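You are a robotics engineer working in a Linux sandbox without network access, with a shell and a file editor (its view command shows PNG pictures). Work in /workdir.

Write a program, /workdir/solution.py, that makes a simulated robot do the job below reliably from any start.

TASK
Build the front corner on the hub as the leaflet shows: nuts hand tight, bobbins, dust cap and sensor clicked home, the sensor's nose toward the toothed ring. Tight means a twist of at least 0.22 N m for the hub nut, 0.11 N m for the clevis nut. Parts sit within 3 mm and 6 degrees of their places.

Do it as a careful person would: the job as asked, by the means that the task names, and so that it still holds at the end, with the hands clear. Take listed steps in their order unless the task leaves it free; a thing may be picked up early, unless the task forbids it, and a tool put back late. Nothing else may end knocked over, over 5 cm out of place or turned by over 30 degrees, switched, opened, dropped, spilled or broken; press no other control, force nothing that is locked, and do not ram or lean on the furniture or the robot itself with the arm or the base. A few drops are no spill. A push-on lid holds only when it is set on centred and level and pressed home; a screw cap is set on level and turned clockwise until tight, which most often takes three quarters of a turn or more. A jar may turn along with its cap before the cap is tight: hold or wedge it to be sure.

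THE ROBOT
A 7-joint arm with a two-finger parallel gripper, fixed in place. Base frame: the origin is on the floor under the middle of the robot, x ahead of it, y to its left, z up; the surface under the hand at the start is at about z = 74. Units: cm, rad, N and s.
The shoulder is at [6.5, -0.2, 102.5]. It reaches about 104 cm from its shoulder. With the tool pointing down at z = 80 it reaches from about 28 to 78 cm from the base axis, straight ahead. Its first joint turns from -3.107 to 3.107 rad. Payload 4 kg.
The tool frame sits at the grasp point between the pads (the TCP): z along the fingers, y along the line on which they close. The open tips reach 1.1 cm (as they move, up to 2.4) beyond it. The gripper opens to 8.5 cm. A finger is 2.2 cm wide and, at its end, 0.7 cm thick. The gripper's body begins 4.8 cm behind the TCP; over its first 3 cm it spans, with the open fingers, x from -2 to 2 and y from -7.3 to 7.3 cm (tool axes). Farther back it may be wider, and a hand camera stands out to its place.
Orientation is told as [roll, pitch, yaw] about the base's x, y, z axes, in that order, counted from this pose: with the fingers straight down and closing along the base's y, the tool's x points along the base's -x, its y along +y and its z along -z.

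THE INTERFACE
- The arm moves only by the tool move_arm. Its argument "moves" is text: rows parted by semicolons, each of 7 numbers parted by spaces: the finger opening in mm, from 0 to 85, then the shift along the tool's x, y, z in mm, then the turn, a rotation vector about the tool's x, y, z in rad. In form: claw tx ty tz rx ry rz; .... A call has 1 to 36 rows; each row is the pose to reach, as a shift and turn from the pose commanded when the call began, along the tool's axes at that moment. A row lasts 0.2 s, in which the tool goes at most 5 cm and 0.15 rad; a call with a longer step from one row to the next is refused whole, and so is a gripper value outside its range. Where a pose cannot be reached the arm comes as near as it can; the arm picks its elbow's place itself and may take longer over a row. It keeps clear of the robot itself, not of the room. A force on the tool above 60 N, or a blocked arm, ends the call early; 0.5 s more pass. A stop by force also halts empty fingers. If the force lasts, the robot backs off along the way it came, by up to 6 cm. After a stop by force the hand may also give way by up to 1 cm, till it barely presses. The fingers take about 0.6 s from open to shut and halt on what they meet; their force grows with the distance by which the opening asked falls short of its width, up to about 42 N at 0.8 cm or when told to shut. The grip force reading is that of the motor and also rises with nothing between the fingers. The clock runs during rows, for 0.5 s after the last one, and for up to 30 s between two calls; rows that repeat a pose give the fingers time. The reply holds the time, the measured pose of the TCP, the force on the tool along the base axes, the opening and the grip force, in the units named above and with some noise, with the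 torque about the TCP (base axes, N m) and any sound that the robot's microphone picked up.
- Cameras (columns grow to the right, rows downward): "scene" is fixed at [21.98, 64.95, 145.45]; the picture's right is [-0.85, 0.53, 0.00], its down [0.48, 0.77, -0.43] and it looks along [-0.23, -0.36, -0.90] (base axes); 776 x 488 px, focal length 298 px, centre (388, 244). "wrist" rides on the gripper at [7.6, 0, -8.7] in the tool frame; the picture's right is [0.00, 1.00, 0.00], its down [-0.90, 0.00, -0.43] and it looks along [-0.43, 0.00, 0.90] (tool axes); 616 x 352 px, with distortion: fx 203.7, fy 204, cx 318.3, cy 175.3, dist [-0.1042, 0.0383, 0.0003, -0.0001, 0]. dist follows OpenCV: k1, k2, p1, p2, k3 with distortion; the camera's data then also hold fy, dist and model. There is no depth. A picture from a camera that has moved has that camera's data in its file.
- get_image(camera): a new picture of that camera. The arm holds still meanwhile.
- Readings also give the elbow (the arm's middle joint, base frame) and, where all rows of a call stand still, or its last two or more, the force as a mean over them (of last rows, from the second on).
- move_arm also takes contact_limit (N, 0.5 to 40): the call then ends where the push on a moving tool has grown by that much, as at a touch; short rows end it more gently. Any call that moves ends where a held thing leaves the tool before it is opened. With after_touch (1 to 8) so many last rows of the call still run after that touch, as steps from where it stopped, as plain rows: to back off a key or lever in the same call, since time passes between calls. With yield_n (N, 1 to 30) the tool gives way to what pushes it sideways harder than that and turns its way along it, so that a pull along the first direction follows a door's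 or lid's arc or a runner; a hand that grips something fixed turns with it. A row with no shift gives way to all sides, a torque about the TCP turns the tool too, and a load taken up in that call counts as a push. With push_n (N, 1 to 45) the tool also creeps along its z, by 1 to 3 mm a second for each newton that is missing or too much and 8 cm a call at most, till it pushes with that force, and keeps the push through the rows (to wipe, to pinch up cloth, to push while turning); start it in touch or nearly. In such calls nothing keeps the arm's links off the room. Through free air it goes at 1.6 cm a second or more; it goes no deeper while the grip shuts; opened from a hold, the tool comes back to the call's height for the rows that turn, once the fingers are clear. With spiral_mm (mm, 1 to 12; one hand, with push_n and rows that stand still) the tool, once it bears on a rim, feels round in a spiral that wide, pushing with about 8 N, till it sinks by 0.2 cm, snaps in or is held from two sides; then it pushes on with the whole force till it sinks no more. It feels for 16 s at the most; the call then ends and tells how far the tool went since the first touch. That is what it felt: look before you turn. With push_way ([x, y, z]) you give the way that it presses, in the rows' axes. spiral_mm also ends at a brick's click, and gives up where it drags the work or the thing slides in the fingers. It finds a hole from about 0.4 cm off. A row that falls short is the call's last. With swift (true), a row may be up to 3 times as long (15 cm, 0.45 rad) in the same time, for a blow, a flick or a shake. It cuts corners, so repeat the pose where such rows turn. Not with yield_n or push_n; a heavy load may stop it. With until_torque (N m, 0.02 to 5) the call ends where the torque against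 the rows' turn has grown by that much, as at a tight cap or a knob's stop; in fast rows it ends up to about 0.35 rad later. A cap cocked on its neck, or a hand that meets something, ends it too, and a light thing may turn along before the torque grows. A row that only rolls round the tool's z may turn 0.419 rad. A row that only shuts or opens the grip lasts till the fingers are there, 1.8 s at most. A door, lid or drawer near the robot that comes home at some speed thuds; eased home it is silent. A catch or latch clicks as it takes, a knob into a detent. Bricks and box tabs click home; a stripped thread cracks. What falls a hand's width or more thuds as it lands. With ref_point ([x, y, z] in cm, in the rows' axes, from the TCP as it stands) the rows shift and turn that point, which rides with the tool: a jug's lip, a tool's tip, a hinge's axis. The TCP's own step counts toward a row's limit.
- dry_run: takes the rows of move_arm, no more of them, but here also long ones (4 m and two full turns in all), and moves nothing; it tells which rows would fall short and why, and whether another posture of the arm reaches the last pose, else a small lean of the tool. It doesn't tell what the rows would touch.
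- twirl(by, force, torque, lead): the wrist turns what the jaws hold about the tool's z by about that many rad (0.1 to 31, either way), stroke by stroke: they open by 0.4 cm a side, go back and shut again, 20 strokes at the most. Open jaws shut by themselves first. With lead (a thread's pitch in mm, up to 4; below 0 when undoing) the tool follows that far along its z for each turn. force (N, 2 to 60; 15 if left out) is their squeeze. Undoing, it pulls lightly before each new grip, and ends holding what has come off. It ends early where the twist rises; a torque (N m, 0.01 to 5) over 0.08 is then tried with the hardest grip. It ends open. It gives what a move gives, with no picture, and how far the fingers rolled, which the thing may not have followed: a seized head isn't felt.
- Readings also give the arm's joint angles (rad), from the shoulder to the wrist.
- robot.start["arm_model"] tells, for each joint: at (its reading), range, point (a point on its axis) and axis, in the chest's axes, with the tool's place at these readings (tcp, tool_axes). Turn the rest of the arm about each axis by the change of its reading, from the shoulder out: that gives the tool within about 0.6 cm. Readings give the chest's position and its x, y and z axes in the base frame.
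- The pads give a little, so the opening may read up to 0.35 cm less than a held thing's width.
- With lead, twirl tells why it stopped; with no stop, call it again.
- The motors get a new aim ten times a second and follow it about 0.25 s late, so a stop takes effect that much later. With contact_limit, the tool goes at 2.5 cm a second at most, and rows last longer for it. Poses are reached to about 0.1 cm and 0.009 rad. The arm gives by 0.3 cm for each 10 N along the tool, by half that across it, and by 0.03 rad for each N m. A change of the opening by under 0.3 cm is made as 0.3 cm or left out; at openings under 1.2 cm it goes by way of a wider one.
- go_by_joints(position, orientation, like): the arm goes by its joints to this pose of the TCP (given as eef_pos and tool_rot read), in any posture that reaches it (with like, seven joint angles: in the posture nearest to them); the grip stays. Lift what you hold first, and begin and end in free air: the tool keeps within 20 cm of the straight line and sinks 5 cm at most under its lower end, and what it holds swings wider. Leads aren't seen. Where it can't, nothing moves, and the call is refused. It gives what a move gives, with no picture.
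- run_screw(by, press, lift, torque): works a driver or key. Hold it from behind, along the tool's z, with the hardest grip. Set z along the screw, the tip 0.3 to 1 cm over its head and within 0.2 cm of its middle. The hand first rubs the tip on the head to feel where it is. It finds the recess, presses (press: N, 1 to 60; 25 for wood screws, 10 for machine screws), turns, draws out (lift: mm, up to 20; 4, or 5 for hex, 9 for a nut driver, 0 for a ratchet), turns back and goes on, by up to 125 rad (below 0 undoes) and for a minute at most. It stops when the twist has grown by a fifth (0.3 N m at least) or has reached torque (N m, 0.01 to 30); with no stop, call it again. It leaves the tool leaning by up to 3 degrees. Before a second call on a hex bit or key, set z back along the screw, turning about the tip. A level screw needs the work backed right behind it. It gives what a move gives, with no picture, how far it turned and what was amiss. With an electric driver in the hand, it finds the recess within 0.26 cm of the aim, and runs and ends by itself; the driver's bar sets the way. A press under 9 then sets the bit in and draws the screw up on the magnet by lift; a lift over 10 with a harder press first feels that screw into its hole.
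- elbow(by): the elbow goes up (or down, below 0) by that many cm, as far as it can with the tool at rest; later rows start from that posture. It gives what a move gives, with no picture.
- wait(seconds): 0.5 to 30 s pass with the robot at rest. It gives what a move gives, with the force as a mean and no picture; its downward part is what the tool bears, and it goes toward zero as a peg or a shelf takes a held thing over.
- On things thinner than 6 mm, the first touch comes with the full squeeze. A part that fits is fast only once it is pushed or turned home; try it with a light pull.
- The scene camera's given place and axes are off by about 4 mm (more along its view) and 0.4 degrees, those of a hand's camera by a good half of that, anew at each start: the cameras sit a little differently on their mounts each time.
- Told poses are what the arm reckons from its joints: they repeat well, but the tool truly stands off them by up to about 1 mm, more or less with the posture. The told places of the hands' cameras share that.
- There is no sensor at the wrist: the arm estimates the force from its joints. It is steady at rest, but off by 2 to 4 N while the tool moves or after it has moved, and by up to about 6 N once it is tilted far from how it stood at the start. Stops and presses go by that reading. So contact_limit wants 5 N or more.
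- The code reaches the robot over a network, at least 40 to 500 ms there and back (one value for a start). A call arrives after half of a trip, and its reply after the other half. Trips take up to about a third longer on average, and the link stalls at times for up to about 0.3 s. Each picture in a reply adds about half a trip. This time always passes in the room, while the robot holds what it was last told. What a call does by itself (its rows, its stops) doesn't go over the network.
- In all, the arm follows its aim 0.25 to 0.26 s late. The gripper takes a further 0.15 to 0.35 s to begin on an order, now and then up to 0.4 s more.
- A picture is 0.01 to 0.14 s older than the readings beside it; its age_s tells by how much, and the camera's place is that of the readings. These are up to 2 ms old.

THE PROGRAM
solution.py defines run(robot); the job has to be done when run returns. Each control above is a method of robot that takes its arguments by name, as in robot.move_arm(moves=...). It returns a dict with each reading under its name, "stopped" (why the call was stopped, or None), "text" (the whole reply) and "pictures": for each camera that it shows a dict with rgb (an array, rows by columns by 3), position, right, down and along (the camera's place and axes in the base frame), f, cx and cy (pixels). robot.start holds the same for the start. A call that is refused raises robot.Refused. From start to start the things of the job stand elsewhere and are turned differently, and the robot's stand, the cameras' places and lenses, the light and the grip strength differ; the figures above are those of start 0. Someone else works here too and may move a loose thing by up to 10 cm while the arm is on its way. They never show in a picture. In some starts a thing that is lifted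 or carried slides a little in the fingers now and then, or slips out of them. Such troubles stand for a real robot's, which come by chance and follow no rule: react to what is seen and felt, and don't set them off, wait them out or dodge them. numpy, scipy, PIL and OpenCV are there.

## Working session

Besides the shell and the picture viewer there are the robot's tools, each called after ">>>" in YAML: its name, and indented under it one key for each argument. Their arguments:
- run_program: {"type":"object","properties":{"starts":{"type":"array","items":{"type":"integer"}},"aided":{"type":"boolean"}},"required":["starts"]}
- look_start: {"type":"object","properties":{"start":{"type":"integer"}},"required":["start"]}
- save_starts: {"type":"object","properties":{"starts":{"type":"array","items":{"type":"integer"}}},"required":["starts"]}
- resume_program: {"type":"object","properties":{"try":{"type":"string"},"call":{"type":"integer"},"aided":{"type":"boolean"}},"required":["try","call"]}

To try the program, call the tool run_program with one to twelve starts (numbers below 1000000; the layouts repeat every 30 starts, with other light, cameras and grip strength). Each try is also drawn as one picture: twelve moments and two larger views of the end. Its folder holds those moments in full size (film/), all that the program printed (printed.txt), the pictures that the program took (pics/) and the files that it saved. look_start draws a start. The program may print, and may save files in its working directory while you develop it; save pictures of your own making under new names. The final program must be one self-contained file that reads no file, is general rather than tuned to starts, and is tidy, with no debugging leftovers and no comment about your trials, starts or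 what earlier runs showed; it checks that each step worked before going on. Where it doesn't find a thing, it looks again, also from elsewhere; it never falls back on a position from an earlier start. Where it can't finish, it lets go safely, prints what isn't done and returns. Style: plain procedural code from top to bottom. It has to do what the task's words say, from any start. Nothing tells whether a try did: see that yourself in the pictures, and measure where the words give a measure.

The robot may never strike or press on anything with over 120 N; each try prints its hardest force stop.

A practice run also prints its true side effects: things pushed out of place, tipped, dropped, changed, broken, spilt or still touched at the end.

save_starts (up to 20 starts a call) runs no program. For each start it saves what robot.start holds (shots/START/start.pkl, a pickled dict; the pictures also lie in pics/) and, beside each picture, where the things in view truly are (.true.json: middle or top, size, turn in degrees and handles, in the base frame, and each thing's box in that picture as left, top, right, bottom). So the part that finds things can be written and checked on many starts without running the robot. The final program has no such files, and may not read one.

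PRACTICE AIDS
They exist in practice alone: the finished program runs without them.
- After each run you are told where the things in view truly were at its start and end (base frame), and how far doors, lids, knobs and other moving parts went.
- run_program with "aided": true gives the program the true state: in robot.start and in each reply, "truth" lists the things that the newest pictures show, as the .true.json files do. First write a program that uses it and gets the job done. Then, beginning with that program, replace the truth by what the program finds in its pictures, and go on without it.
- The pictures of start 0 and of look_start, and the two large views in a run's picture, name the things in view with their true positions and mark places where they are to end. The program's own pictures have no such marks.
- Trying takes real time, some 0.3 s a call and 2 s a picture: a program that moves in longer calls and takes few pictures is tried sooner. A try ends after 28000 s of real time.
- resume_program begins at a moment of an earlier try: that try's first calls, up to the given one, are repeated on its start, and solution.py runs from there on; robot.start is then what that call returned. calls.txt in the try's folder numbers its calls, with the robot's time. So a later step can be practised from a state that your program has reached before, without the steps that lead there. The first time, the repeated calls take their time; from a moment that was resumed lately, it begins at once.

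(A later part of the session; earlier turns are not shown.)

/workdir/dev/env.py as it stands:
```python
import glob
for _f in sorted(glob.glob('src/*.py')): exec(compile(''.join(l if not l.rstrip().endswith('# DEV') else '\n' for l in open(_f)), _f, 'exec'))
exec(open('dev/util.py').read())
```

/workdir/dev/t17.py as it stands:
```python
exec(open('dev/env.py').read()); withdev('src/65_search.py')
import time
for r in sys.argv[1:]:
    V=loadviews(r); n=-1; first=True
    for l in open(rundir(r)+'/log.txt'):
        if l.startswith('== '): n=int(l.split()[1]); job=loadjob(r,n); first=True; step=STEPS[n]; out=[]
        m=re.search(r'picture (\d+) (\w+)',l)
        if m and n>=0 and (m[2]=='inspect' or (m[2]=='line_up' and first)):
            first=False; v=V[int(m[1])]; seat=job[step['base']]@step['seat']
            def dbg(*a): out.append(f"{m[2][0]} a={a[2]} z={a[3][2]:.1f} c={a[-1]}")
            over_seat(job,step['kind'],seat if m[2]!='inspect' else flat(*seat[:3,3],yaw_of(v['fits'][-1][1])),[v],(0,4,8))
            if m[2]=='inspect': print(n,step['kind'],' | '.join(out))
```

>>> run_program:
  starts: [61,63,65,69,81,82,83,87]

```text
start 61: the program ran to its end; ended at 1309 s after 466 calls; force stops 0; side effects: none; picture: runs/044_start61/film.png
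truly, at the start (base frame, cm): floating brake disc middle [26.7, 67.6, 75.8], turned -31.0 degrees; seal ring middle [27.4, 46.4, 74.4], turned -47.0 degrees; wheel bearing middle [39.3, 57.1, 74.6], turned 170.0 degrees; bearing spacer middle [32.7, 38.8, 74.7], turned -138.0 degrees; front upright middle [75.8, 28.2, 76.9], turned -33.0 degrees; wheel bearing middle [37.1, 29.8, 74.6], turned 41.0 degrees; toothed speed ring middle [45.0, 22.9, 74.5], turned 118.0 degrees; camber shim middle [65.5, 10.0, 75.3], turned 47.0 degrees; ball joint clevis middle [75.5, -3.2, 74.6], turned -150.0 degrees; hub nut middle [55.9, 10.7, 74.6], turned -25.0 degrees; dust cap middle [57.5, 22.7, 74.7], turned -64.0 degrees; speed sensor middle [65.8, 18.8, 76.3], turned -18.0 degrees; clevis nut middle [74.3, 6.2, 74.5], turned -57.0 degrees; clevis nut middle [71.7, 16.1, 74.5], turned -26.0 degrees; sensor rest middle [66.1, 18.7, 74.8], turned -18.0 degrees; shim rest middle [65.5, 10.0, 74.6], turned -43.0 degrees
truly, at the end (base frame, cm): floating brake disc middle [48.1, 41.0, 78.4], turned -105.0 degrees; wheel bearing middle [48.1, 41.1, 83.5], turned -161.0 degrees; front upright middle [49.0, 40.2, 83.1], turned -45.0 degrees; toothed speed ring middle [48.1, 41.0, 84.7], turned 118.0 degrees; ball joint clevis middle [41.4, 47.9, 84.6], turned -45.0 degrees; drive bobbin middle [46.6, 46.4, 78.7], turned -64.0 degrees; drive bobbin middle [49.5, 35.6, 78.7], turned -58.0 degrees; drive bobbin middle [53.5, 39.6, 78.7], turned -77.0 degrees; drive bobbin middle [42.7, 42.5, 78.7], turned -80.0 degrees; drive bobbin middle [52.0, 45.0, 78.7], turned -50.0 degrees; drive bobbin middle [44.1, 37.1, 78.7], turned -80.0 degrees; hub nut middle [48.1, 41.0, 85.9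], turned 15.0 degrees; dust cap middle [48.1, 41.0, 87.2], turned -62.0 degrees; speed sensor middle [51.1, 38.1, 84.3], turned -46.0 degrees; clevis nut middle [41.0, 45.3, 85.7], turned -56.0 degrees; clevis nut middle [44.1, 48.3, 85.7], turned 6.0 degrees
Setback: the upright is not in the fingers as it was.
Setback: the sensor does not sit on its seat.
All parts are fitted.

start 63: the program ran to its end; ended at 1313 s after 497 calls; force stops 0; side effects: none; picture: runs/044_start63/film.png
truly, at the start (base frame, cm): floating brake disc middle [16.5, 63.0, 75.8], turned -52.0 degrees; seal ring middle [10.1, 42.6, 74.4], turned -31.0 degrees; wheel bearing middle [27.7, 51.8, 74.6], turned -127.0 degrees; bearing spacer middle [18.8, 35.2, 74.7], turned -57.0 degrees; front upright middle [72.8, 16.4, 76.9], turned -2.0 degrees; wheel bearing middle [24.4, 28.5, 74.6], turned -171.0 degrees; toothed speed ring middle [36.3, 15.1, 74.5], turned -28.0 degrees; camber shim middle [49.8, 5.1, 75.3], turned 75.0 degrees; ball joint clevis middle [58.8, -7.2, 74.6], turned -141.0 degrees; hub nut middle [51.4, 17.4, 74.6], turned -39.0 degrees; dust cap middle [31.1, 23.0, 74.7], turned -44.0 degrees; speed sensor middle [57.0, 27.3, 76.3], turned -55.0 degrees; clevis nut middle [59.0, 6.9, 74.5], turned -63.0 degrees; clevis nut middle [64.8, 0.3, 74.5], turned -23.0 degrees; shim rest middle [49.8, 5.1, 74.6], turned -15.0 degrees
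truly, at the end (base frame, cm): floating brake disc middle [37.5, 37.5, 78.4], turned 15.0 degrees; wheel bearing middle [37.5, 37.5, 83.5], turned -158.0 degrees; front upright middle [38.4, 36.6, 83.1], turned -45.0 degrees; toothed speed ring middle [37.5, 37.5, 84.7], turned -33.0 degrees; camber shim middle [31.9, 43.2, 83.8], turned 134.0 degrees; ball joint clevis middle [30.8, 44.4, 84.6], turned -46.0 degrees; drive bobbin middle [41.4, 41.4, 78.7], turned -99.0 degrees; drive bobbin middle [38.9, 32.1, 78.7], turned -69.0 degrees; drive bobbin middle [36.0, 42.9, 78.7], turned -68.0 degrees; drive bobbin middle [42.9, 36.0, 78.7], turned -143.0 degrees; drive bobbin middle [33.5, 33.5, 78.7], turned -38.0 degrees; drive bobbin middle [32.1, 38.9, 78.7], turned -67.0 degrees; hub nut middle [37.5, 37.5, 85.9], turned -90.0 degrees; dust cap middle [37.5, 37.5, 87.2], turned -43.0 degrees; speed sensor middle [40.5, 34.6, 84.3], turned -46.0 degrees; clevis nut middle [30.3, 41.7, 85.7], turned -55.0 degrees
Setback: the seal ring is not in the fingers as it was.
Setback: the sensor does not sit on its seat.
All parts are fitted.

start 65: the program ran to its end; ended at 1417 s after 460 calls; force stops 0; side effects: none; picture: runs/044_start65/film.png
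truly, at the start (base frame, cm): floating brake disc middle [23.9, 66.8, 75.8], turned -45.0 degrees; seal ring middle [20.3, 42.9, 74.4], turned -31.0 degrees; wheel bearing middle [35.8, 56.2, 74.6], turned 131.0 degrees; bearing spacer middle [48.9, 48.6, 74.7], turned 34.0 degrees; front upright middle [75.2, 21.3, 76.9], turned 134.0 degrees; wheel bearing middle [26.1, 35.7, 74.6], turned -111.0 degrees; toothed speed ring middle [33.6, 27.6, 74.5], turned -23.0 degrees; camber shim middle [65.3, 11.0, 75.3], turned 21.0 degrees; ball joint clevis middle [67.5, -0.5, 74.6], turned -63.0 degrees; drive bobbin middle [5.5, 56.0, 75.4], turned -64.0 degrees; drive bobbin middle [7.3, 52.2, 75.4], turned -64.0 degrees; drive bobbin middle [9.2, 48.4, 75.4], turned -64.0 degrees; drive bobbin middle [9.3, 57.8, 75.4], turned -64.0 degrees; drive bobbin middle [11.1, 54.0, 75.4], turned -64.0 degrees; drive bobbin middle [13.0, 50.2, 75.4], turned -64.0 degrees; hub nut middle [46.9, 13.6, 74.6], turned -56.0 degrees
truly, at the end (base frame, cm): floating brake disc middle [41.0, 41.0, 78.4], turned 15.0 degrees; wheel bearing middle [41.0, 41.0, 83.5], turned 71.0 degrees; front upright middle [42.0, 40.1, 83.2], turned -45.0 degrees; toothed speed ring middle [41.0, 41.0, 84.7], turned -3.0 degrees; ball joint clevis middle [34.3, 47.9, 84.6], turned -45.0 degrees; drive bobbin middle [37.1, 37.1, 78.7], turned -64.0 degrees; drive bobbin middle [42.5, 35.6, 78.7], turned -70.0 degrees; drive bobbin middle [39.6, 46.4, 78.7], turned -65.0 degrees; drive bobbin middle [35.6, 42.5, 78.7], turned -110.0 degrees; drive bobbin middle [45.0, 45.0, 78.7], turned -64.0 degrees; drive bobbin middle [46.4, 39.6, 78.7], turned -139.0 degrees; hub nut middle [41.0, 41.0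, 85.9], turned -45.0 degrees; dust cap middle [41.0, 41.0, 87.2], turned -7.0 degrees; speed sensor middle [44.0, 38.1, 84.3], turned -45.0 degrees; clevis nut middle [37.0, 48.3, 85.7], turned -116.0 degrees; clevis nut middle [33.9, 45.2, 85.7], turned -57.0 degrees
Setback: the spacer does not go on.
Setback: the toothed ring slipped out of the fingers.
All parts are fitted.

start 69: the program ran to its end; ended at 1381 s after 427 calls; force stops 0; side effects: none; picture: runs/044_start69/film.png
truly, at the start (base frame, cm): floating brake disc middle [54.4, 36.7, 75.8], turned -88.0 degrees; seal ring middle [50.2, 21.9, 74.4], turned -115.0 degrees; wheel bearing middle [35.0, 17.1, 74.6], turned -85.0 degrees; bearing spacer middle [54.1, -12.4, 74.7], turned -156.0 degrees; front upright middle [70.4, -25.4, 76.9], turned 15.0 degrees; wheel bearing middle [37.7, 4.6, 74.6], turned 36.0 degrees; toothed speed ring middle [38.3, -6.8, 74.5], turned -90.0 degrees; camber shim middle [48.5, -30.4, 75.3], turned 12.0 degrees; ball joint clevis middle [44.0, -45.7, 74.6], turned -54.0 degrees; drive bobbin middle [35.9, 44.2, 75.4], turned -87.0 degrees; drive bobbin middle [36.1, 40.0, 75.4], turned -87.0 degrees; drive bobbin middle [36.3, 35.8, 75.4], turned -87.0 degrees; drive bobbin middle [40.1, 44.4, 75.4], turned -87.0 degrees; drive bobbin middle [40.3, 40.2, 75.4], turned -87.0 degrees; drive bobbin middle [40.5, 36.0, 75.4], turned -87.0 degrees; hub nut middle [43.1, -23.1, 74.6], turned -90.0 degrees
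truly, at the end (base frame, cm): floating brake disc middle [53.0, 5.0, 78.4], turned -30.0 degrees; front upright middle [53.1, 3.7, 83.2], turned -90.0 degrees; wheel bearing middle [53.0, 5.0, 83.5], turned 75.0 degrees; toothed speed ring middle [53.0, 4.9, 84.7], turned -93.0 degrees; ball joint clevis middle [53.1, 14.6, 84.6], turned -90.0 degrees; drive bobbin middle [47.4, 5.0, 78.7], turned -117.0 degrees; drive bobbin middle [55.8, 9.8, 78.7], turned -117.0 degrees; drive bobbin middle [50.2, 0.1, 78.7], turned -87.0 degrees; drive bobbin middle [50.2, 9.8, 78.7], turned -132.0 degrees; drive bobbin middle [55.8, 0.1, 78.7], turned -147.0 degrees; drive bobbin middle [58.6, 5.0, 78.7], turned -86.0 degrees; hub nut middle [53.0, 5.0, 85.9], turned -91.0 degrees; dust cap middle [53.0, 5.0, 87.2], turned -107.0 degrees; speed sensor middle [53.1, 0.8, 84.3], turned -91.0 degrees; clevis nut middle [55.3, 13.0, 85.7], turned -42.0 degrees; clevis nut middle [50.9, 13.0, 85.7], turned -41.0 degrees
All parts are fitted.

start 81: the program ran to its end; ended at 1651 s after 518 calls; force stops 1, the hardest at 65 N; side effects: none; picture: runs/044_start81/film.png
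truly, at the start (base frame, cm): floating brake disc middle [25.6, 69.7, 75.8], turned -17.0 degrees; seal ring middle [21.9, 49.5, 74.4], turned -45.0 degrees; wheel bearing middle [43.4, 63.1, 74.6], turned -24.0 degrees; bearing spacer middle [28.9, 43.5, 74.7], turned 174.0 degrees; front upright middle [69.1, 32.2, 76.9], turned -70.0 degrees; wheel bearing middle [17.2, 44.2, 74.6], turned 129.0 degrees; toothed speed ring middle [39.5, 30.0, 74.5], turned -60.0 degrees; camber shim middle [66.7, 14.3, 75.3], turned 26.0 degrees; ball joint clevis middle [74.2, 9.0, 74.6], turned -142.0 degrees; drive bobbin middle [4.8, 58.7, 75.4], turned -30.0 degrees; drive bobbin middle [8.5, 56.6, 75.4], turned -30.0 degrees; drive bobbin middle [12.1, 54.4, 75.4], turned -30.0 degrees; drive bobbin middle [7.0, 62.3, 75.4], turned -30.0 degrees; drive bobbin middle [10.6, 60.2, 75.4], turned -30.0 degrees; drive bobbin middle [14.2, 58.1, 75.4], turned -30.0 degrees; hub nut middle [51.1, 16.9, 74.6], turned 142.0 degrees
truly, at the end (base frame, cm): floating brake disc middle [44.6, 44.6, 78.4], turned 75.0 degrees; wheel bearing middle [44.5, 44.6, 83.5], turned -56.0 degrees; front upright middle [45.4, 43.7, 83.2], turned -45.0 degrees; toothed speed ring middle [44.5, 44.5, 84.7], turned -48.0 degrees; camber shim middle [38.8, 50.2, 83.8], turned 136.0 degrees; ball joint clevis middle [37.6, 51.3, 84.6], turned -45.0 degrees; drive bobbin middle [40.6, 40.6, 78.7], turned -75.0 degrees; drive bobbin middle [43.1, 50.0, 78.7], turned -74.0 degrees; drive bobbin middle [46.0, 39.1, 78.7], turned -30.0 degrees; drive bobbin middle [48.5, 48.5, 78.7], turned -31.0 degrees; drive bobbin middle [49.9, 43.1, 78.7], turned -120.0 degrees; drive bobbin middle [39.1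, 46.0, 78.7], turned -61.0 degrees; hub nut middle [44.5, 44.6, 85.9], turned 134.0 degrees; dust cap middle [44.5, 44.6, 87.2], turned -68.0 degrees; speed sensor middle [47.4, 41.6, 84.3], turned -44.0 degrees; clevis nut middle [37.2, 48.6, 85.7], turned 65.0 degrees
Setback: the upright is not in the fingers as it was.
Setback: the sensor does not sit on its seat.
Setback: the fingers met something on their way to the sensor.
Setback: the fingers did not close well on the sensor.
All parts are fitted.

start 82: the program ran to its end; ended at 1476 s after 569 calls; force stops 0; side effects: none; picture: runs/044_start82/film.png
truly, at the start (base frame, cm): floating brake disc middle [27.6, 64.3, 75.8], turned -38.0 degrees; seal ring middle [23.2, 47.1, 74.4], turned -78.0 degrees; wheel bearing middle [14.3, 40.0, 74.6], turned -120.0 degrees; bearing spacer middle [60.0, 42.4, 74.7], turned -140.0 degrees; front upright middle [74.9, 17.9, 76.9], turned -73.0 degrees; wheel bearing middle [26.8, 35.6, 74.6], turned 87.0 degrees; toothed speed ring middle [41.1, 23.2, 74.5], turned -28.0 degrees; camber shim middle [64.9, 9.3, 75.3], turned 69.0 degrees; ball joint clevis middle [53.5, 8.2, 74.6], turned -32.0 degrees; drive bobbin middle [4.4, 56.1, 75.4], turned -52.0 degrees; drive bobbin middle [7.0, 52.8, 75.4], turned -52.0 degrees; drive bobbin middle [9.6, 49.5, 75.4], turned -52.0 degrees; drive bobbin middle [7.7, 58.7, 75.4], turned -52.0 degrees; drive bobbin middle [10.3, 55.4, 75.4], turned -52.0 degrees; drive bobbin middle [12.9, 52.0, 75.4], turned -52.0 degrees; hub nut middle [46.5, 13.3, 74.6], turned -30.0 degrees
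truly, at the end (base frame, cm): floating brake disc middle [41.0, 41.0, 78.4], turned -45.0 degrees; front upright middle [41.9, 40.1, 83.2], turned -45.0 degrees; wheel bearing middle [41.0, 41.0, 83.5], turned 26.0 degrees; toothed speed ring middle [41.0, 41.0, 84.7], turned -33.0 degrees; ball joint clevis middle [34.1, 47.8, 84.6], turned -44.0 degrees; drive bobbin middle [42.5, 35.6, 78.7], turned -51.0 degrees; drive bobbin middle [39.6, 46.4, 78.7], turned -120.0 degrees; drive bobbin middle [37.0, 37.1, 78.7], turned -67.0 degrees; drive bobbin middle [46.4, 39.6, 78.7], turned -68.0 degrees; drive bobbin middle [45.0, 45.0, 78.7], turned -52.0 degrees; drive bobbin middle [35.6, 42.5, 78.7], turned -66.0 degrees; hub nut middle [41.0, 41.0, 85.9], turned -45.0 degrees; dust cap middle [41.0, 41.0, 87.2], turned -38.0 degrees; speed sensor middle [43.9, 38.1, 84.3], turned -45.0 degrees; clevis nut middle [36.8, 48.2, 85.7], turned 63.0 degrees; clevis nut middle [33.7, 45.1, 85.7], turned -118.0 degrees
Setback: the bobbin slipped out of the fingers.
Setback: the arm was stopped on its way.
Setback: the seal ring slipped out of the fingers.
Setback: the clevis slipped out of the fingers.
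Setback: the clevis nut is not in the fingers as it was.
Setback: the clevis nut did not come tight.
All parts are fitted.

start 83: the program ran to its end; ended at 1175 s after 408 calls; force stops 0; side effects: none; picture: runs/044_start83/film.png
truly, at the start (base frame, cm): floating brake disc middle [57.7, 38.0, 75.8], turned -91.0 degrees; seal ring middle [40.5, 20.0, 74.4], turned -97.0 degrees; wheel bearing middle [52.3, 23.1, 74.6], turned 146.0 degrees; bearing spacer middle [37.7, 6.5, 74.7], turned -180.0 degrees; front upright middle [63.2, -26.4, 76.9], turned -112.0 degrees; wheel bearing middle [65.6, 6.8, 74.6], turned -121.0 degrees; toothed speed ring middle [38.6, -10.7, 74.5], turned -105.0 degrees; camber shim middle [47.2, -30.0, 75.3], turned 17.0 degrees; ball joint clevis middle [45.1, -42.8, 74.6], turned 140.0 degrees; drive bobbin middle [38.0, 45.1, 75.4], turned -89.0 degrees; drive bobbin middle [38.1, 40.9, 75.4], turned -89.0 degrees; drive bobbin middle [38.1, 36.7, 75.4], turned -89.0 degrees; drive bobbin middle [42.2, 45.2, 75.4], turned -89.0 degrees; drive bobbin middle [42.3, 41.0, 75.4], turned -89.0 degrees; drive bobbin middle [42.3, 36.8, 75.4], turned -89.0 degrees; hub nut middle [39.5, -24.8, 74.6], turned -144.0 degrees
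truly, at the end (base frame, cm): floating brake disc middle [53.0, 5.0, 78.4], turned -30.0 degrees; front upright middle [53.1, 3.7, 83.2], turned -90.0 degrees; wheel bearing middle [53.0, 5.0, 83.5], turned -136.0 degrees; toothed speed ring middle [53.0, 5.0, 84.7], turned -107.0 degrees; camber shim middle [53.2, 13.0, 83.8], turned 90.0 degrees; ball joint clevis middle [53.1, 14.7, 84.6], turned -90.0 degrees; drive bobbin middle [50.2, 0.1, 78.7], turned -89.0 degrees; drive bobbin middle [55.8, 9.8, 78.7], turned -118.0 degrees; drive bobbin middle [55.8, 0.1, 78.7], turned -163.0 degrees; drive bobbin middle [47.4, 5.0, 78.7], turned -74.0 degrees; drive bobbin middle [58.6, 5.0, 78.7], turned -134.0 degrees; drive bobbin middle [50.2, 9.8, 78.7], turned -164.0 degrees; hub nut middle [53.0, 5.0, 85.9], turned -150.0 degrees; dust cap middle [53.0, 5.0, 87.2], turned -49.0 degrees; speed sensor middle [53.1, 0.8, 84.3], turned -91.0 degrees; clevis nut middle [55.4, 13.0, 85.7], turned 81.0 degrees
All parts are fitted.

start 87: the program ran to its end; ended at 1382 s after 466 calls; force stops 0; side effects: none; picture: runs/044_start87/film.png
truly, at the start (base frame, cm): floating brake disc middle [69.4, 22.7, 75.8], turned -89.0 degrees; seal ring middle [49.6, 17.9, 74.4], turned -121.0 degrees; wheel bearing middle [46.4, 10.1, 74.6], turned -88.0 degrees; bearing spacer middle [40.3, 0.2, 74.7], turned 16.0 degrees; front upright middle [75.0, -35.8, 76.9], turned 114.0 degrees; wheel bearing middle [50.4, -1.5, 74.6], turned 24.0 degrees; toothed speed ring middle [46.1, -15.5, 74.5], turned -104.0 degrees; camber shim middle [58.6, -40.0, 75.3], turned -3.0 degrees; ball joint clevis middle [75.1, -16.5, 74.6], turned -169.0 degrees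; drive bobbin middle [47.1, 36.8, 75.4], turned -87.0 degrees; drive bobbin middle [47.3, 32.6, 75.4], turned -87.0 degrees; drive bobbin middle [47.6, 28.5, 75.4], turned -87.0 degrees; drive bobbin middle [51.3, 37.1, 75.4], turned -87.0 degrees; drive bobbin middle [51.5, 32.9, 75.4], turned -87.0 degrees; drive bobbin middle [51.8, 28.7, 75.4], turned -87.0 degrees; hub nut middle [45.9, -28.7, 74.6], turned 45.0 degrees
truly, at the end (base frame, cm): floating brake disc middle [63.0, 0.0, 78.4], turned -90.0 degrees; front upright middle [63.1, -1.3, 83.1], turned -90.0 degrees; wheel bearing middle [63.0, 0.0, 83.5], turned 169.0 degrees; toothed speed ring middle [63.0, 0.0, 84.7], turned -107.0 degrees; camber shim middle [63.0, 8.0, 83.8], turned 91.0 degrees; ball joint clevis middle [63.1, 9.6, 84.6], turned -90.0 degrees; drive bobbin middle [65.8, 4.8, 78.7], turned -116.0 degrees; drive bobbin middle [60.2, -4.9, 78.7], turned -102.0 degrees; drive bobbin middle [60.2, 4.8, 78.7], turned -162.0 degrees; drive bobbin middle [65.8, -4.9, 78.7], turned -92.0 degrees; drive bobbin middle [68.6, 0.0, 78.7], turned -88.0 degrees; drive bobbin middle [57.4, 0.0, 78.7], turned -56.0 degrees; hub nut middle [63.0, 0.0, 85.9], turned 30.0 degrees; dust cap middle [63.0, 0.0, 87.2], turned -74.0 degrees; speed sensor middle [63.1, -4.2, 84.3], turned -91.0 degrees; clevis nut middle [65.3, 8.0, 85.7], turned 18.0 degrees
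Setback: the sensor does not sit on its seat.
Setback: the clevis nut slipped out of the fingers.
All parts are fitted.
```

```bash
cd /workdir; rm -rf /tmp/src_044; cp -r src /tmp/src_044; ./R 044 | grep  "^####\|!!\|<stop\| lay " | cut -c1-800
```

```text
##### runs/044_start61
10 upright: h L15.0 L13.4 H0.44[2.5 0.9 99 -222] #220 !! the upright is not in the fingers as it was H0.42[10.5 1.3 304 -17] #223 lay tilt 0.12 wrist -0.35 [276 81 -0.] 1.0 #239 examine upright 0.97 at [276 80 29.] [ 0 -0 1.] over -0.9 h L0.6 =0.99(0.4 -0.1 -1.0) 
15 sensor: H0.89[-0.9 -0.6 -36 59] (0.86 -0.7) H0.91[-0.5 -0.7 -8 123] (0.92 -0.7) H0.89[-0.8 -0.2 -10 93] (0.87 -0.7) H0.95[-0.9 0.1 -9 107] (0.92 -0.7) L-0.6 =0.92c0.25(-1.0 0.1 0.3) yaw0.145 =0.88(-0.2 0.2 1.4) yaw-0.137 #350 !! the sensor does not sit on its seat #359 stock clevis nut 1 [(0.88, 431, -60)] #365 examine sensor 0.89 at [ 46 0 104.] [ 0 -0 1.] over 86.2 H0.84[6.4 -1.1 218 -43] (0.95 -0.2) L0.0 =0.91(0.9 0.5 0.3) yaw-0.003 T1.3 snap T0.1 =0.93(0.8 0.7 -1.2) yaw-0.005 
##### runs/044_start63
7 seal ring: H0.39[-9.1 -1.1 363 -103] #175 !! the seal ring is not in the fingers as it was H0.27[-11.9 2.8 329 -14] #178 lay tilt 0.0 wrist 0.0 [-225 -70 -1.] 1.0 #194 examine seal ring 1.17 at [-185 -109 3.] [0 0 1.] over 0.3 H0.82[0.3 -1.2 29 44] (0.8 -0.3) H0.77[0.4 -1.1 20 -16] (0.76 -0.2) H0.8[0.2 -0.9 13 8] (0.74 -0.2) H0.82[0.3 -1.1 23 -16] (0.78 -0.2) H0.79[0.2 -0.8 14 1] (0.75 -0.2) L-4.0 L0.1 =0.92(0.2 0.4 -1.1) 
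15 sensor: H0.93[-1.4 0.1 -41 117] (0.96 -0.8) h h L-0.6 =0.91c0.03(-1.2 0.0 -1.4) yaw0.39 =0.88(-0.3 -0.2 1.2) yaw-0.175 #366 !! the sensor does not sit on its seat #381 examine sensor 0.82 at [ 45 1 104.] [0 0 1.] over 85.8 h h L-1.2 =0.89(0.7 0.2 -0.3) yaw-0.002 T1.2 snap T0.0 =0.82(0.4 0.3 -1.4) yaw-0.004 
##### runs/044_start65
9 spacer: H0.92[-1.5 -5.2 4 -0] (0.33 -0.4) L3.6 L3.7 h L3.7 L3.6 L3.7 L3.7 L3.6 H0.95[-0.1 -2.6 -9 -2] (0.57 -1.2) L6.1 L6.2 L6.2 L6.4 L6.3 h L6.1 L6.1 L5.9 L6.0 L6.0 #229 !! the spacer does not go on h #231 lay tilt 0.0 wrist -0.0 [-174 -96 6.] 1.0 h L0.5 =0.91(-0.1 0.9 0.7) lean0.031 
12 toothed ring: #287 !! the toothed ring slipped out of the fingers #301 examine toothed ring 1.01 at [ 42 -149 5.] [-0 0 1.] over -0.0 h L-0.0 =0.81(-0.1 -0.0 -0.5) 
##### runs/044_start69
##### runs/044_start81
10 upright: h L13.8 L13.9 H0.56[-2.0 -1.0 -101 -14] #225 !! the upright is not in the fingers as it was H0.94[-2.9 -0.5 -132 -16] (0.28 0.5) #228 lay tilt 0.13 wrist -0.37 [200 80 -0.] 1.0 h L-0.2 =0.98(-0.3 0.5 -0.4) 
15 sensor: H0.85[0.2 -2.4 -61 -70] (0.81 -0.2) h H0.95[-0.4 -0.0 -14 91] (0.94 -0.2) H0.96[-0.4 0.2 -3 105] (0.96 -0.2) L0.3 =0.95(-0.5 0.4 1.7) yaw0.086 =0.91(-0.1 0.6 1.6) yaw0.103 #342 !! the sensor does not sit on its seat #357 examine sensor 0.75 at [ 58 -44 32.] [ 0.74 0.07 -0.67] over 14.9 #357 retrieve 131.6 tilt 0.3 wrist 1.72 width 15.8 #361 <stopped in row 2: the force on the tool passed its limit at 65 N (the > #361 !! the fingers met something on their way to the sensor #375 examine sensor 0.29 at [ 54 -47 19.] [ 0.09 0.64 -0.76] over 1.5 #381 examine sensor 0.32 at [18 62 46.] [ 0.64 -0.25 -0.73] over 28.3 #399 examine sensor 0.6 at [93 23 75.] [0.06 0.8 0.6 ] over 60.6 #399 retrieve 5.2 tilt 0.0 wrist 0.01 width 15.8 #404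 !! the fingers did not close well on the sensor #418 
##### runs/044_start82
5 bobbin: #127 !! the bobbin slipped out of the fingers #141 examine bobbin 0.82 at [-277 -121 20.] [-0.73 -0.48 0.49] over 10.1 #141 retrieve -0.7 tilt 0.0 wrist 1.48 width 19 H1.0[-2.5 -0.9 -190 -2] (0.78 -0.6) #149 lay tilt 1.25 wrist -1.41 [290 -75 -0.] 1.0 #151 <stopped in row 5: the arm was blocked (hand on something outside); the> #151 !! the arm was stopped on its way h #154 lay tilt 1.25 wrist 1.39 [285 -83 0.] 1.0 H0.83[-1.1 2.4 22 12] (0.78 0.1) L0.3 T1.6 snap T0.4 =1.0(0.3 -0.5 -1.7) 
7 seal ring: H0.8[-0.4 4.0 16 -7] (0.44 0.8) #212 !! the seal ring slipped out of the fingers =0.87(-0.5 0.2 -0.6) lean0.034 L0.2 =0.94(0.7 -0.3 -0.7) 
17 clevis: #393 !! the clevis slipped out of the fingers #407 examine clevis 1.05 at [ 311 -130 6.] [0 0 1.] over -0.2 H0.91[-1.0 1.7 0 4] (0.9 0.3) L-1.4 =0.98(-0.1 0.1 -1.5) 
19 clevis nut: H0.59[1.9 1.9 244 5] #461 !! the clevis nut is not in the fingers as it was h #464 lay tilt -0.0 wrist -0.0 [250 -95 -0.] 1.0 H0.9[-4.1 1.6 -66 5] (0.36 0.9) H0.95[-1.2 0.4 -73 -44] (0.96 0.1) H0.96[-1.1 0.3 -72 -19] (0.95 0.1) H0.94[-1.7 0.9 -89 5] (0.94 0.1) L-0.8 #488 <stopped: the grip shut on nothing> L6.2 #490 !! the clevis nut did not come tight =0.39c0.01(-0.5 -0.3 -1.1) lean0.038 #510 examine clevis nut 0.82 at [-91 -11 116.] [-0.03 -1 0 ] over 109.7 #510 retrieve 18.0 tilt 0.0 wrist -0.28 width 13.8 #517 lay tilt 0.0 wrist -1.4 [ 302 -121 7.] 0.0 #532 examine clevis nut 0.68 at [ 296 -119 6.] [ 0.89 -0.45 -0 ] over -0.8 #532 retrieve 3.2 tilt -0.45 wrist -1.48 width 13.8 h #540 lay tilt 1.12 wrist 1.39 [233 -83 5.] 1.0 h L0.8 L4.53 L2.87 L1.2 L0.2 =0.96(0.5 0.6 1.4
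##### runs/044_start83
##### runs/044_start87
15 sensor: H0.83[0.9 -3.2 -55 -30] (0.75 -0.0) L-0.3 =0.97(-1.0 0.6 1.2) lean0.027 yaw-0.033 T1.6 snap T0.2 =0.95c0.27(-0.9 0.6 0.5) yaw-0.034 =0.86c0.52(-0.4 0.5 0.8) yaw-0.008 #325 !! the sensor does not sit on its seat #340 examine sensor 0.86 at [ 45 0 103.] [-0 0 1.] over 85.0 =0.98(-0.3 -0.6 -0.2) yaw0.003 T0.1 T0.0 =0.99(-0.4 -0.8 -1.3) yaw0.006 
18 clevis nut: #387 !! the clevis nut slipped out of the fingers #401 examine clevis nut 0.86 at [146 -66 8.] [0.99 0.15 0 ] over 1.0 #401 retrieve 2.9 tilt -0.45 wrist -1.12 width 13.8 h #408 lay tilt 1.12 wrist 1.37 [ 183 -108 4.] 1.0 h L0.8 L4.53 L2.87 L1.2 L0.19 =0.99(0.6 0.2 3.4) =0.77(-0.9 -0.7 -0.1) lean0.043 
```

```bash
cd /workdir && ./G 044_start82 146 156 170; ./P 044_start82 146 156;  ./P 044_start82 474 492; ./P 044_start63 168 205; ./P 044_start61 322 350; ./P 044_start63 340 366; (timeout 500 python3 dev/t17.py 044_start83 044_start69 | cut -c1-90)
```

```text
 #146 t=271 set_claw<close_on p=-282.8,-124.5,41.9 w=1.48 F=-2.2,-1.8,1.7 M=0.37,-0.40,0.03 o=18.9 g=39 q=-0.4,1.5,0.4,0.8,1.1 
 #147 t=274 drive<move p=-282.1,-124.1,104.7 w=1.48 F=0.4,-2.0,-0.4 M=0.30,0.13,-0.07 o=18.9 g=39 q=-0.5,1.5,0.4,1.0,1.2 
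 #148 t=280 drive<travel p=107.0,-85.7,94.3 w=-0.51 F=-1.0,-2.1,0.6 M=0.21,-0.16,-0.08 o=18.9 g=39 q=0.4,2.0,-0.2,0.4,-0.4 
 #149 t=284 drive<travel p=275.5,-70.1,72.7 w=-1.40 F=-1.4,-3.1,2.1 M=0.60,0.36,0.15 o=18.9 g=39 q=1.2,1.5,-0.2,1.0,-1.7 
 held bobbin 1.0 [ -2.47 -0.19 -0.91 -0.05 -190.3 -1.54] [-17.41 -0.19 25.68]
 closely 0.78 [-0.58 -0.18 0.07 0. -0.84 0.29]
NOTE lay tilt 1.25 wrist -1.41 [290. -75. -0.] 1.0
 #151 t=285 drive<move p=276.6,-67.3,65.8 w=-1.46 F=-1.3,-3.8,-0.9 M=0.45,-0.02,0.32 o=18.9 g=39 q=1.2,1.4,-0.2,1.0,-1.8 the wrist leant on something, up to 47 N | hardes
SETBACK the arm was stopped on its way
 #153 t=294 drive<travel p=300.8,-95.3,86.7 w=1.40 F=-0.9,-2.6,-2.1 M=0.33,0.21,-0.25 o=18.9 g=39 q=-1.2,1.4,0.1,1.0,1.8 the wrist leant on something, up to 6 N | hardest
 #154 t=295 drive<travel p=300.3,-96.0,69.3 w=1.40 F=-0.1,-4.0,-2.3 M=0.24,0.14,-0.22 o=18.9 g=39 q=-1.2,1.4,0.1,1.0,1.8 hardest press of base, trunk or arm so far: 42 N 
 held bobbin 1.0 [ -0.37 0. -0.91 -0.01 -18.52 -3.98] [-17.78 -0.18 24.77]
 closely 0.99 [-0.7 0. -0.13 -0. -1.1 -4.28]
NOTE lay tilt 1.25 wrist 1.39 [285. -83. 0.] 1.0
 #156 t=297 drive<move p=299.2,-94.6,40.8 w=1.38 F=0.5,-4.2,-0.9 M=0.10,-0.07,-0.29 o=18.9 g=39 q=-1.1,1.4,0.1,1.0,1.9 hardest press of base, trunk or arm so far: 42 N | 
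#150=35:lay_down #152=36:do_step #155=37:lay_down 
#477=103:line_up< #479=104:line_up< #481=105:line_up< #483=106:line_up< #491=107:do_step 
#168=34:inspect< #170=35:look_clo #176=36:line_up< #177=37:do_step #179=38:lay_down #185=39:look_aro #187=40:look_aro #189=41:look_aro #191=42:look_aro #193=43:look_aro #195=44:look_aro #202=45:line_up< 
#326=66:inspect< #328=67:look_clo #334=68:line_up< #336=69:line_up< #338=70:line_up< #340=71:line_up< #345=72:inspect< #347=73:look_aro #349=74:look_aro 
#344=74:inspect< #346=75:look_clo #352=76:line_up< #354=77:line_up< #356=78:line_up< #361=79:inspect< #363=80:look_aro #365=81:look_aro 
0 brake disc l a=0.17 z=-0.7 c=0.76 | i a=0.99 z=-0.0 c=1.0
1 bobbin l a=0.4 z=2.9 c=0.42 | i a=0.91 z=2.6 c=0.99
2 bobbin l a=0.42 z=7.3 c=0.57 | i a=1.0 z=2.0 c=0.99
3 bobbin l a=0.35 z=11.0 c=0.52 | i a=1.0 z=2.5 c=0.99
4 bobbin l a=0.33 z=6.1 c=0.54 | i a=0.99 z=2.1 c=0.99
5 bobbin l a=0.42 z=7.2 c=0.48 | i a=0.92 z=2.6 c=0.99
6 bobbin l a=0.41 z=4.3 c=0.46 | i a=0.99 z=3.1 c=0.99
7 seal ring l a=0.25 z=10.7 c=0.15 | i a=0.97 z=0.9 c=0.95
8 bearing l a=0.28 z=-4.1 c=0.0 | i a=0.99 z=-0.6 c=0.99
9 spacer l a=0.67 z=1.2 c=0.0 | i a=0.91 z=0.6 c=0.98
10 upright l a=0.2 z=3.2 c=0.68 | i a=0.99 z=-0.6 c=1.0
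11 bearing l a=0.37 z=3.7 c=0.1 | i a=1.0 z=-0.2 c=0.99
12 toothed ring l a=0.49 z=-2.2 c=0.6 | i a=0.81 z=-0.3 c=0.98
13 hub nut l a=0.27 z=8.1 c=0.27 | i a=0.93 z=0.1 c=1.0
14 dust cap l a=0.46 z=0.8 c=0.94 | i a=1.0 z=-0.7 c=0.99
15 sensor l a=0.26 z=4.6 c=0.0 | i a=0.92 z=1.9 c=0.82
15 sensor l a=0.26 z=4.6 c=0.0 | i a=0.92 z=1.9 c=0.82 | i a=0.98 z=1.1 c=0.46
16 shim l a=0.87 z=0.8 c=0.36 | i a=0.95 z=-0.3 c=0.9
17 clevis l a=0.15 z=-7.4 c=0.61 | i a=0.93 z=-0.2 c=0.99
18 clevis nut l a=0.43 z=10.4 c=0.36 | i a=1.0 z=-0.0 c=0.96
19 clevis nut l a=0.36 z=-2.9 c=0.07 | i a=1.0 z=-1.0 c=0.96
0 brake disc l a=0.15 z=-0.8 c=0.8 | i a=0.99 z=0.0 c=1.0
1 bobbin l a=0.35 z=5.3 c=0.54 | i a=0.96 z=0.9 c=0.99
2 bobbin l a=0.41 z=8.9 c=0.65 | i a=0.97 z=0.9 c=0.99
3 bobbin l a=0.42 z=1.8 c=0.43 | i a=0.98 z=1.0 c=0.99
4 bobbin l a=0.36 z=6.2 c=0.61 | i a=1.0 z=0.8 c=0.99
5 bobbin l a=0.39 z=10.2 c=0.54 | i a=0.93 z=2.5 c=0.99
6 bobbin l a=0.37 z=7.9 c=0.57 | i a=1.0 z=0.7 c=0.99
7 seal ring l a=0.28 z=10.3 c=0.19 | i a=1.0 z=0.0 c=0.94
8 bearing l a=0.31 z=-1.8 c=0.0 | i a=0.99 z=-0.9 c=0.99
9 spacer l a=0.67 z=0.0 c=0.0 | i a=0.88 z=0.6 c=0.97
10 upright l a=0.23 z=4.1 c=0.63 | i a=0.98 z=1.4 c=1.0
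11 bearing l a=0.75 z=-10.7 c=0.09 | i a=1.0 z=-0.4 c=1.0
12 toothed ring l a=0.37 z=-0.9 c=0.55 | i a=0.83 z=-0.5 c=0.94
13 hub nut l a=0.3 z=7.5 c=0.27 | i a=0.9 z=0.2 c=1.0
14 dust cap l a=0.45 z=1.1 c=0.7 | i a=0.99 z=-1.0 c=0.99
15 sensor l a=0.39 z=1.5 c=0.0 | i a=0.97 z=-0.2 c=0.88
15 sensor l a=0.39 z=1.5 c=0.0 | i a=0.97 z=-0.2 c=0.88 | i a=0.95 z=-1.1 c=0.88
16 shim l a=0.76 z=0.8 c=0.22 | i a=0.91 z=-0.4 c=0.87
17 clevis l a=0.23 z=-6.2 c=0.76 | i a=0.98 z=-0.6 c=0.96
18 clevis nut l a=0.32 z=10.3 c=0.36 | i a=1.0 z=-0.0 c=0.83
19 clevis nut l a=0.29 z=9.3 c=0.41 | i a=1.0 z=-1.1 c=0.82
```

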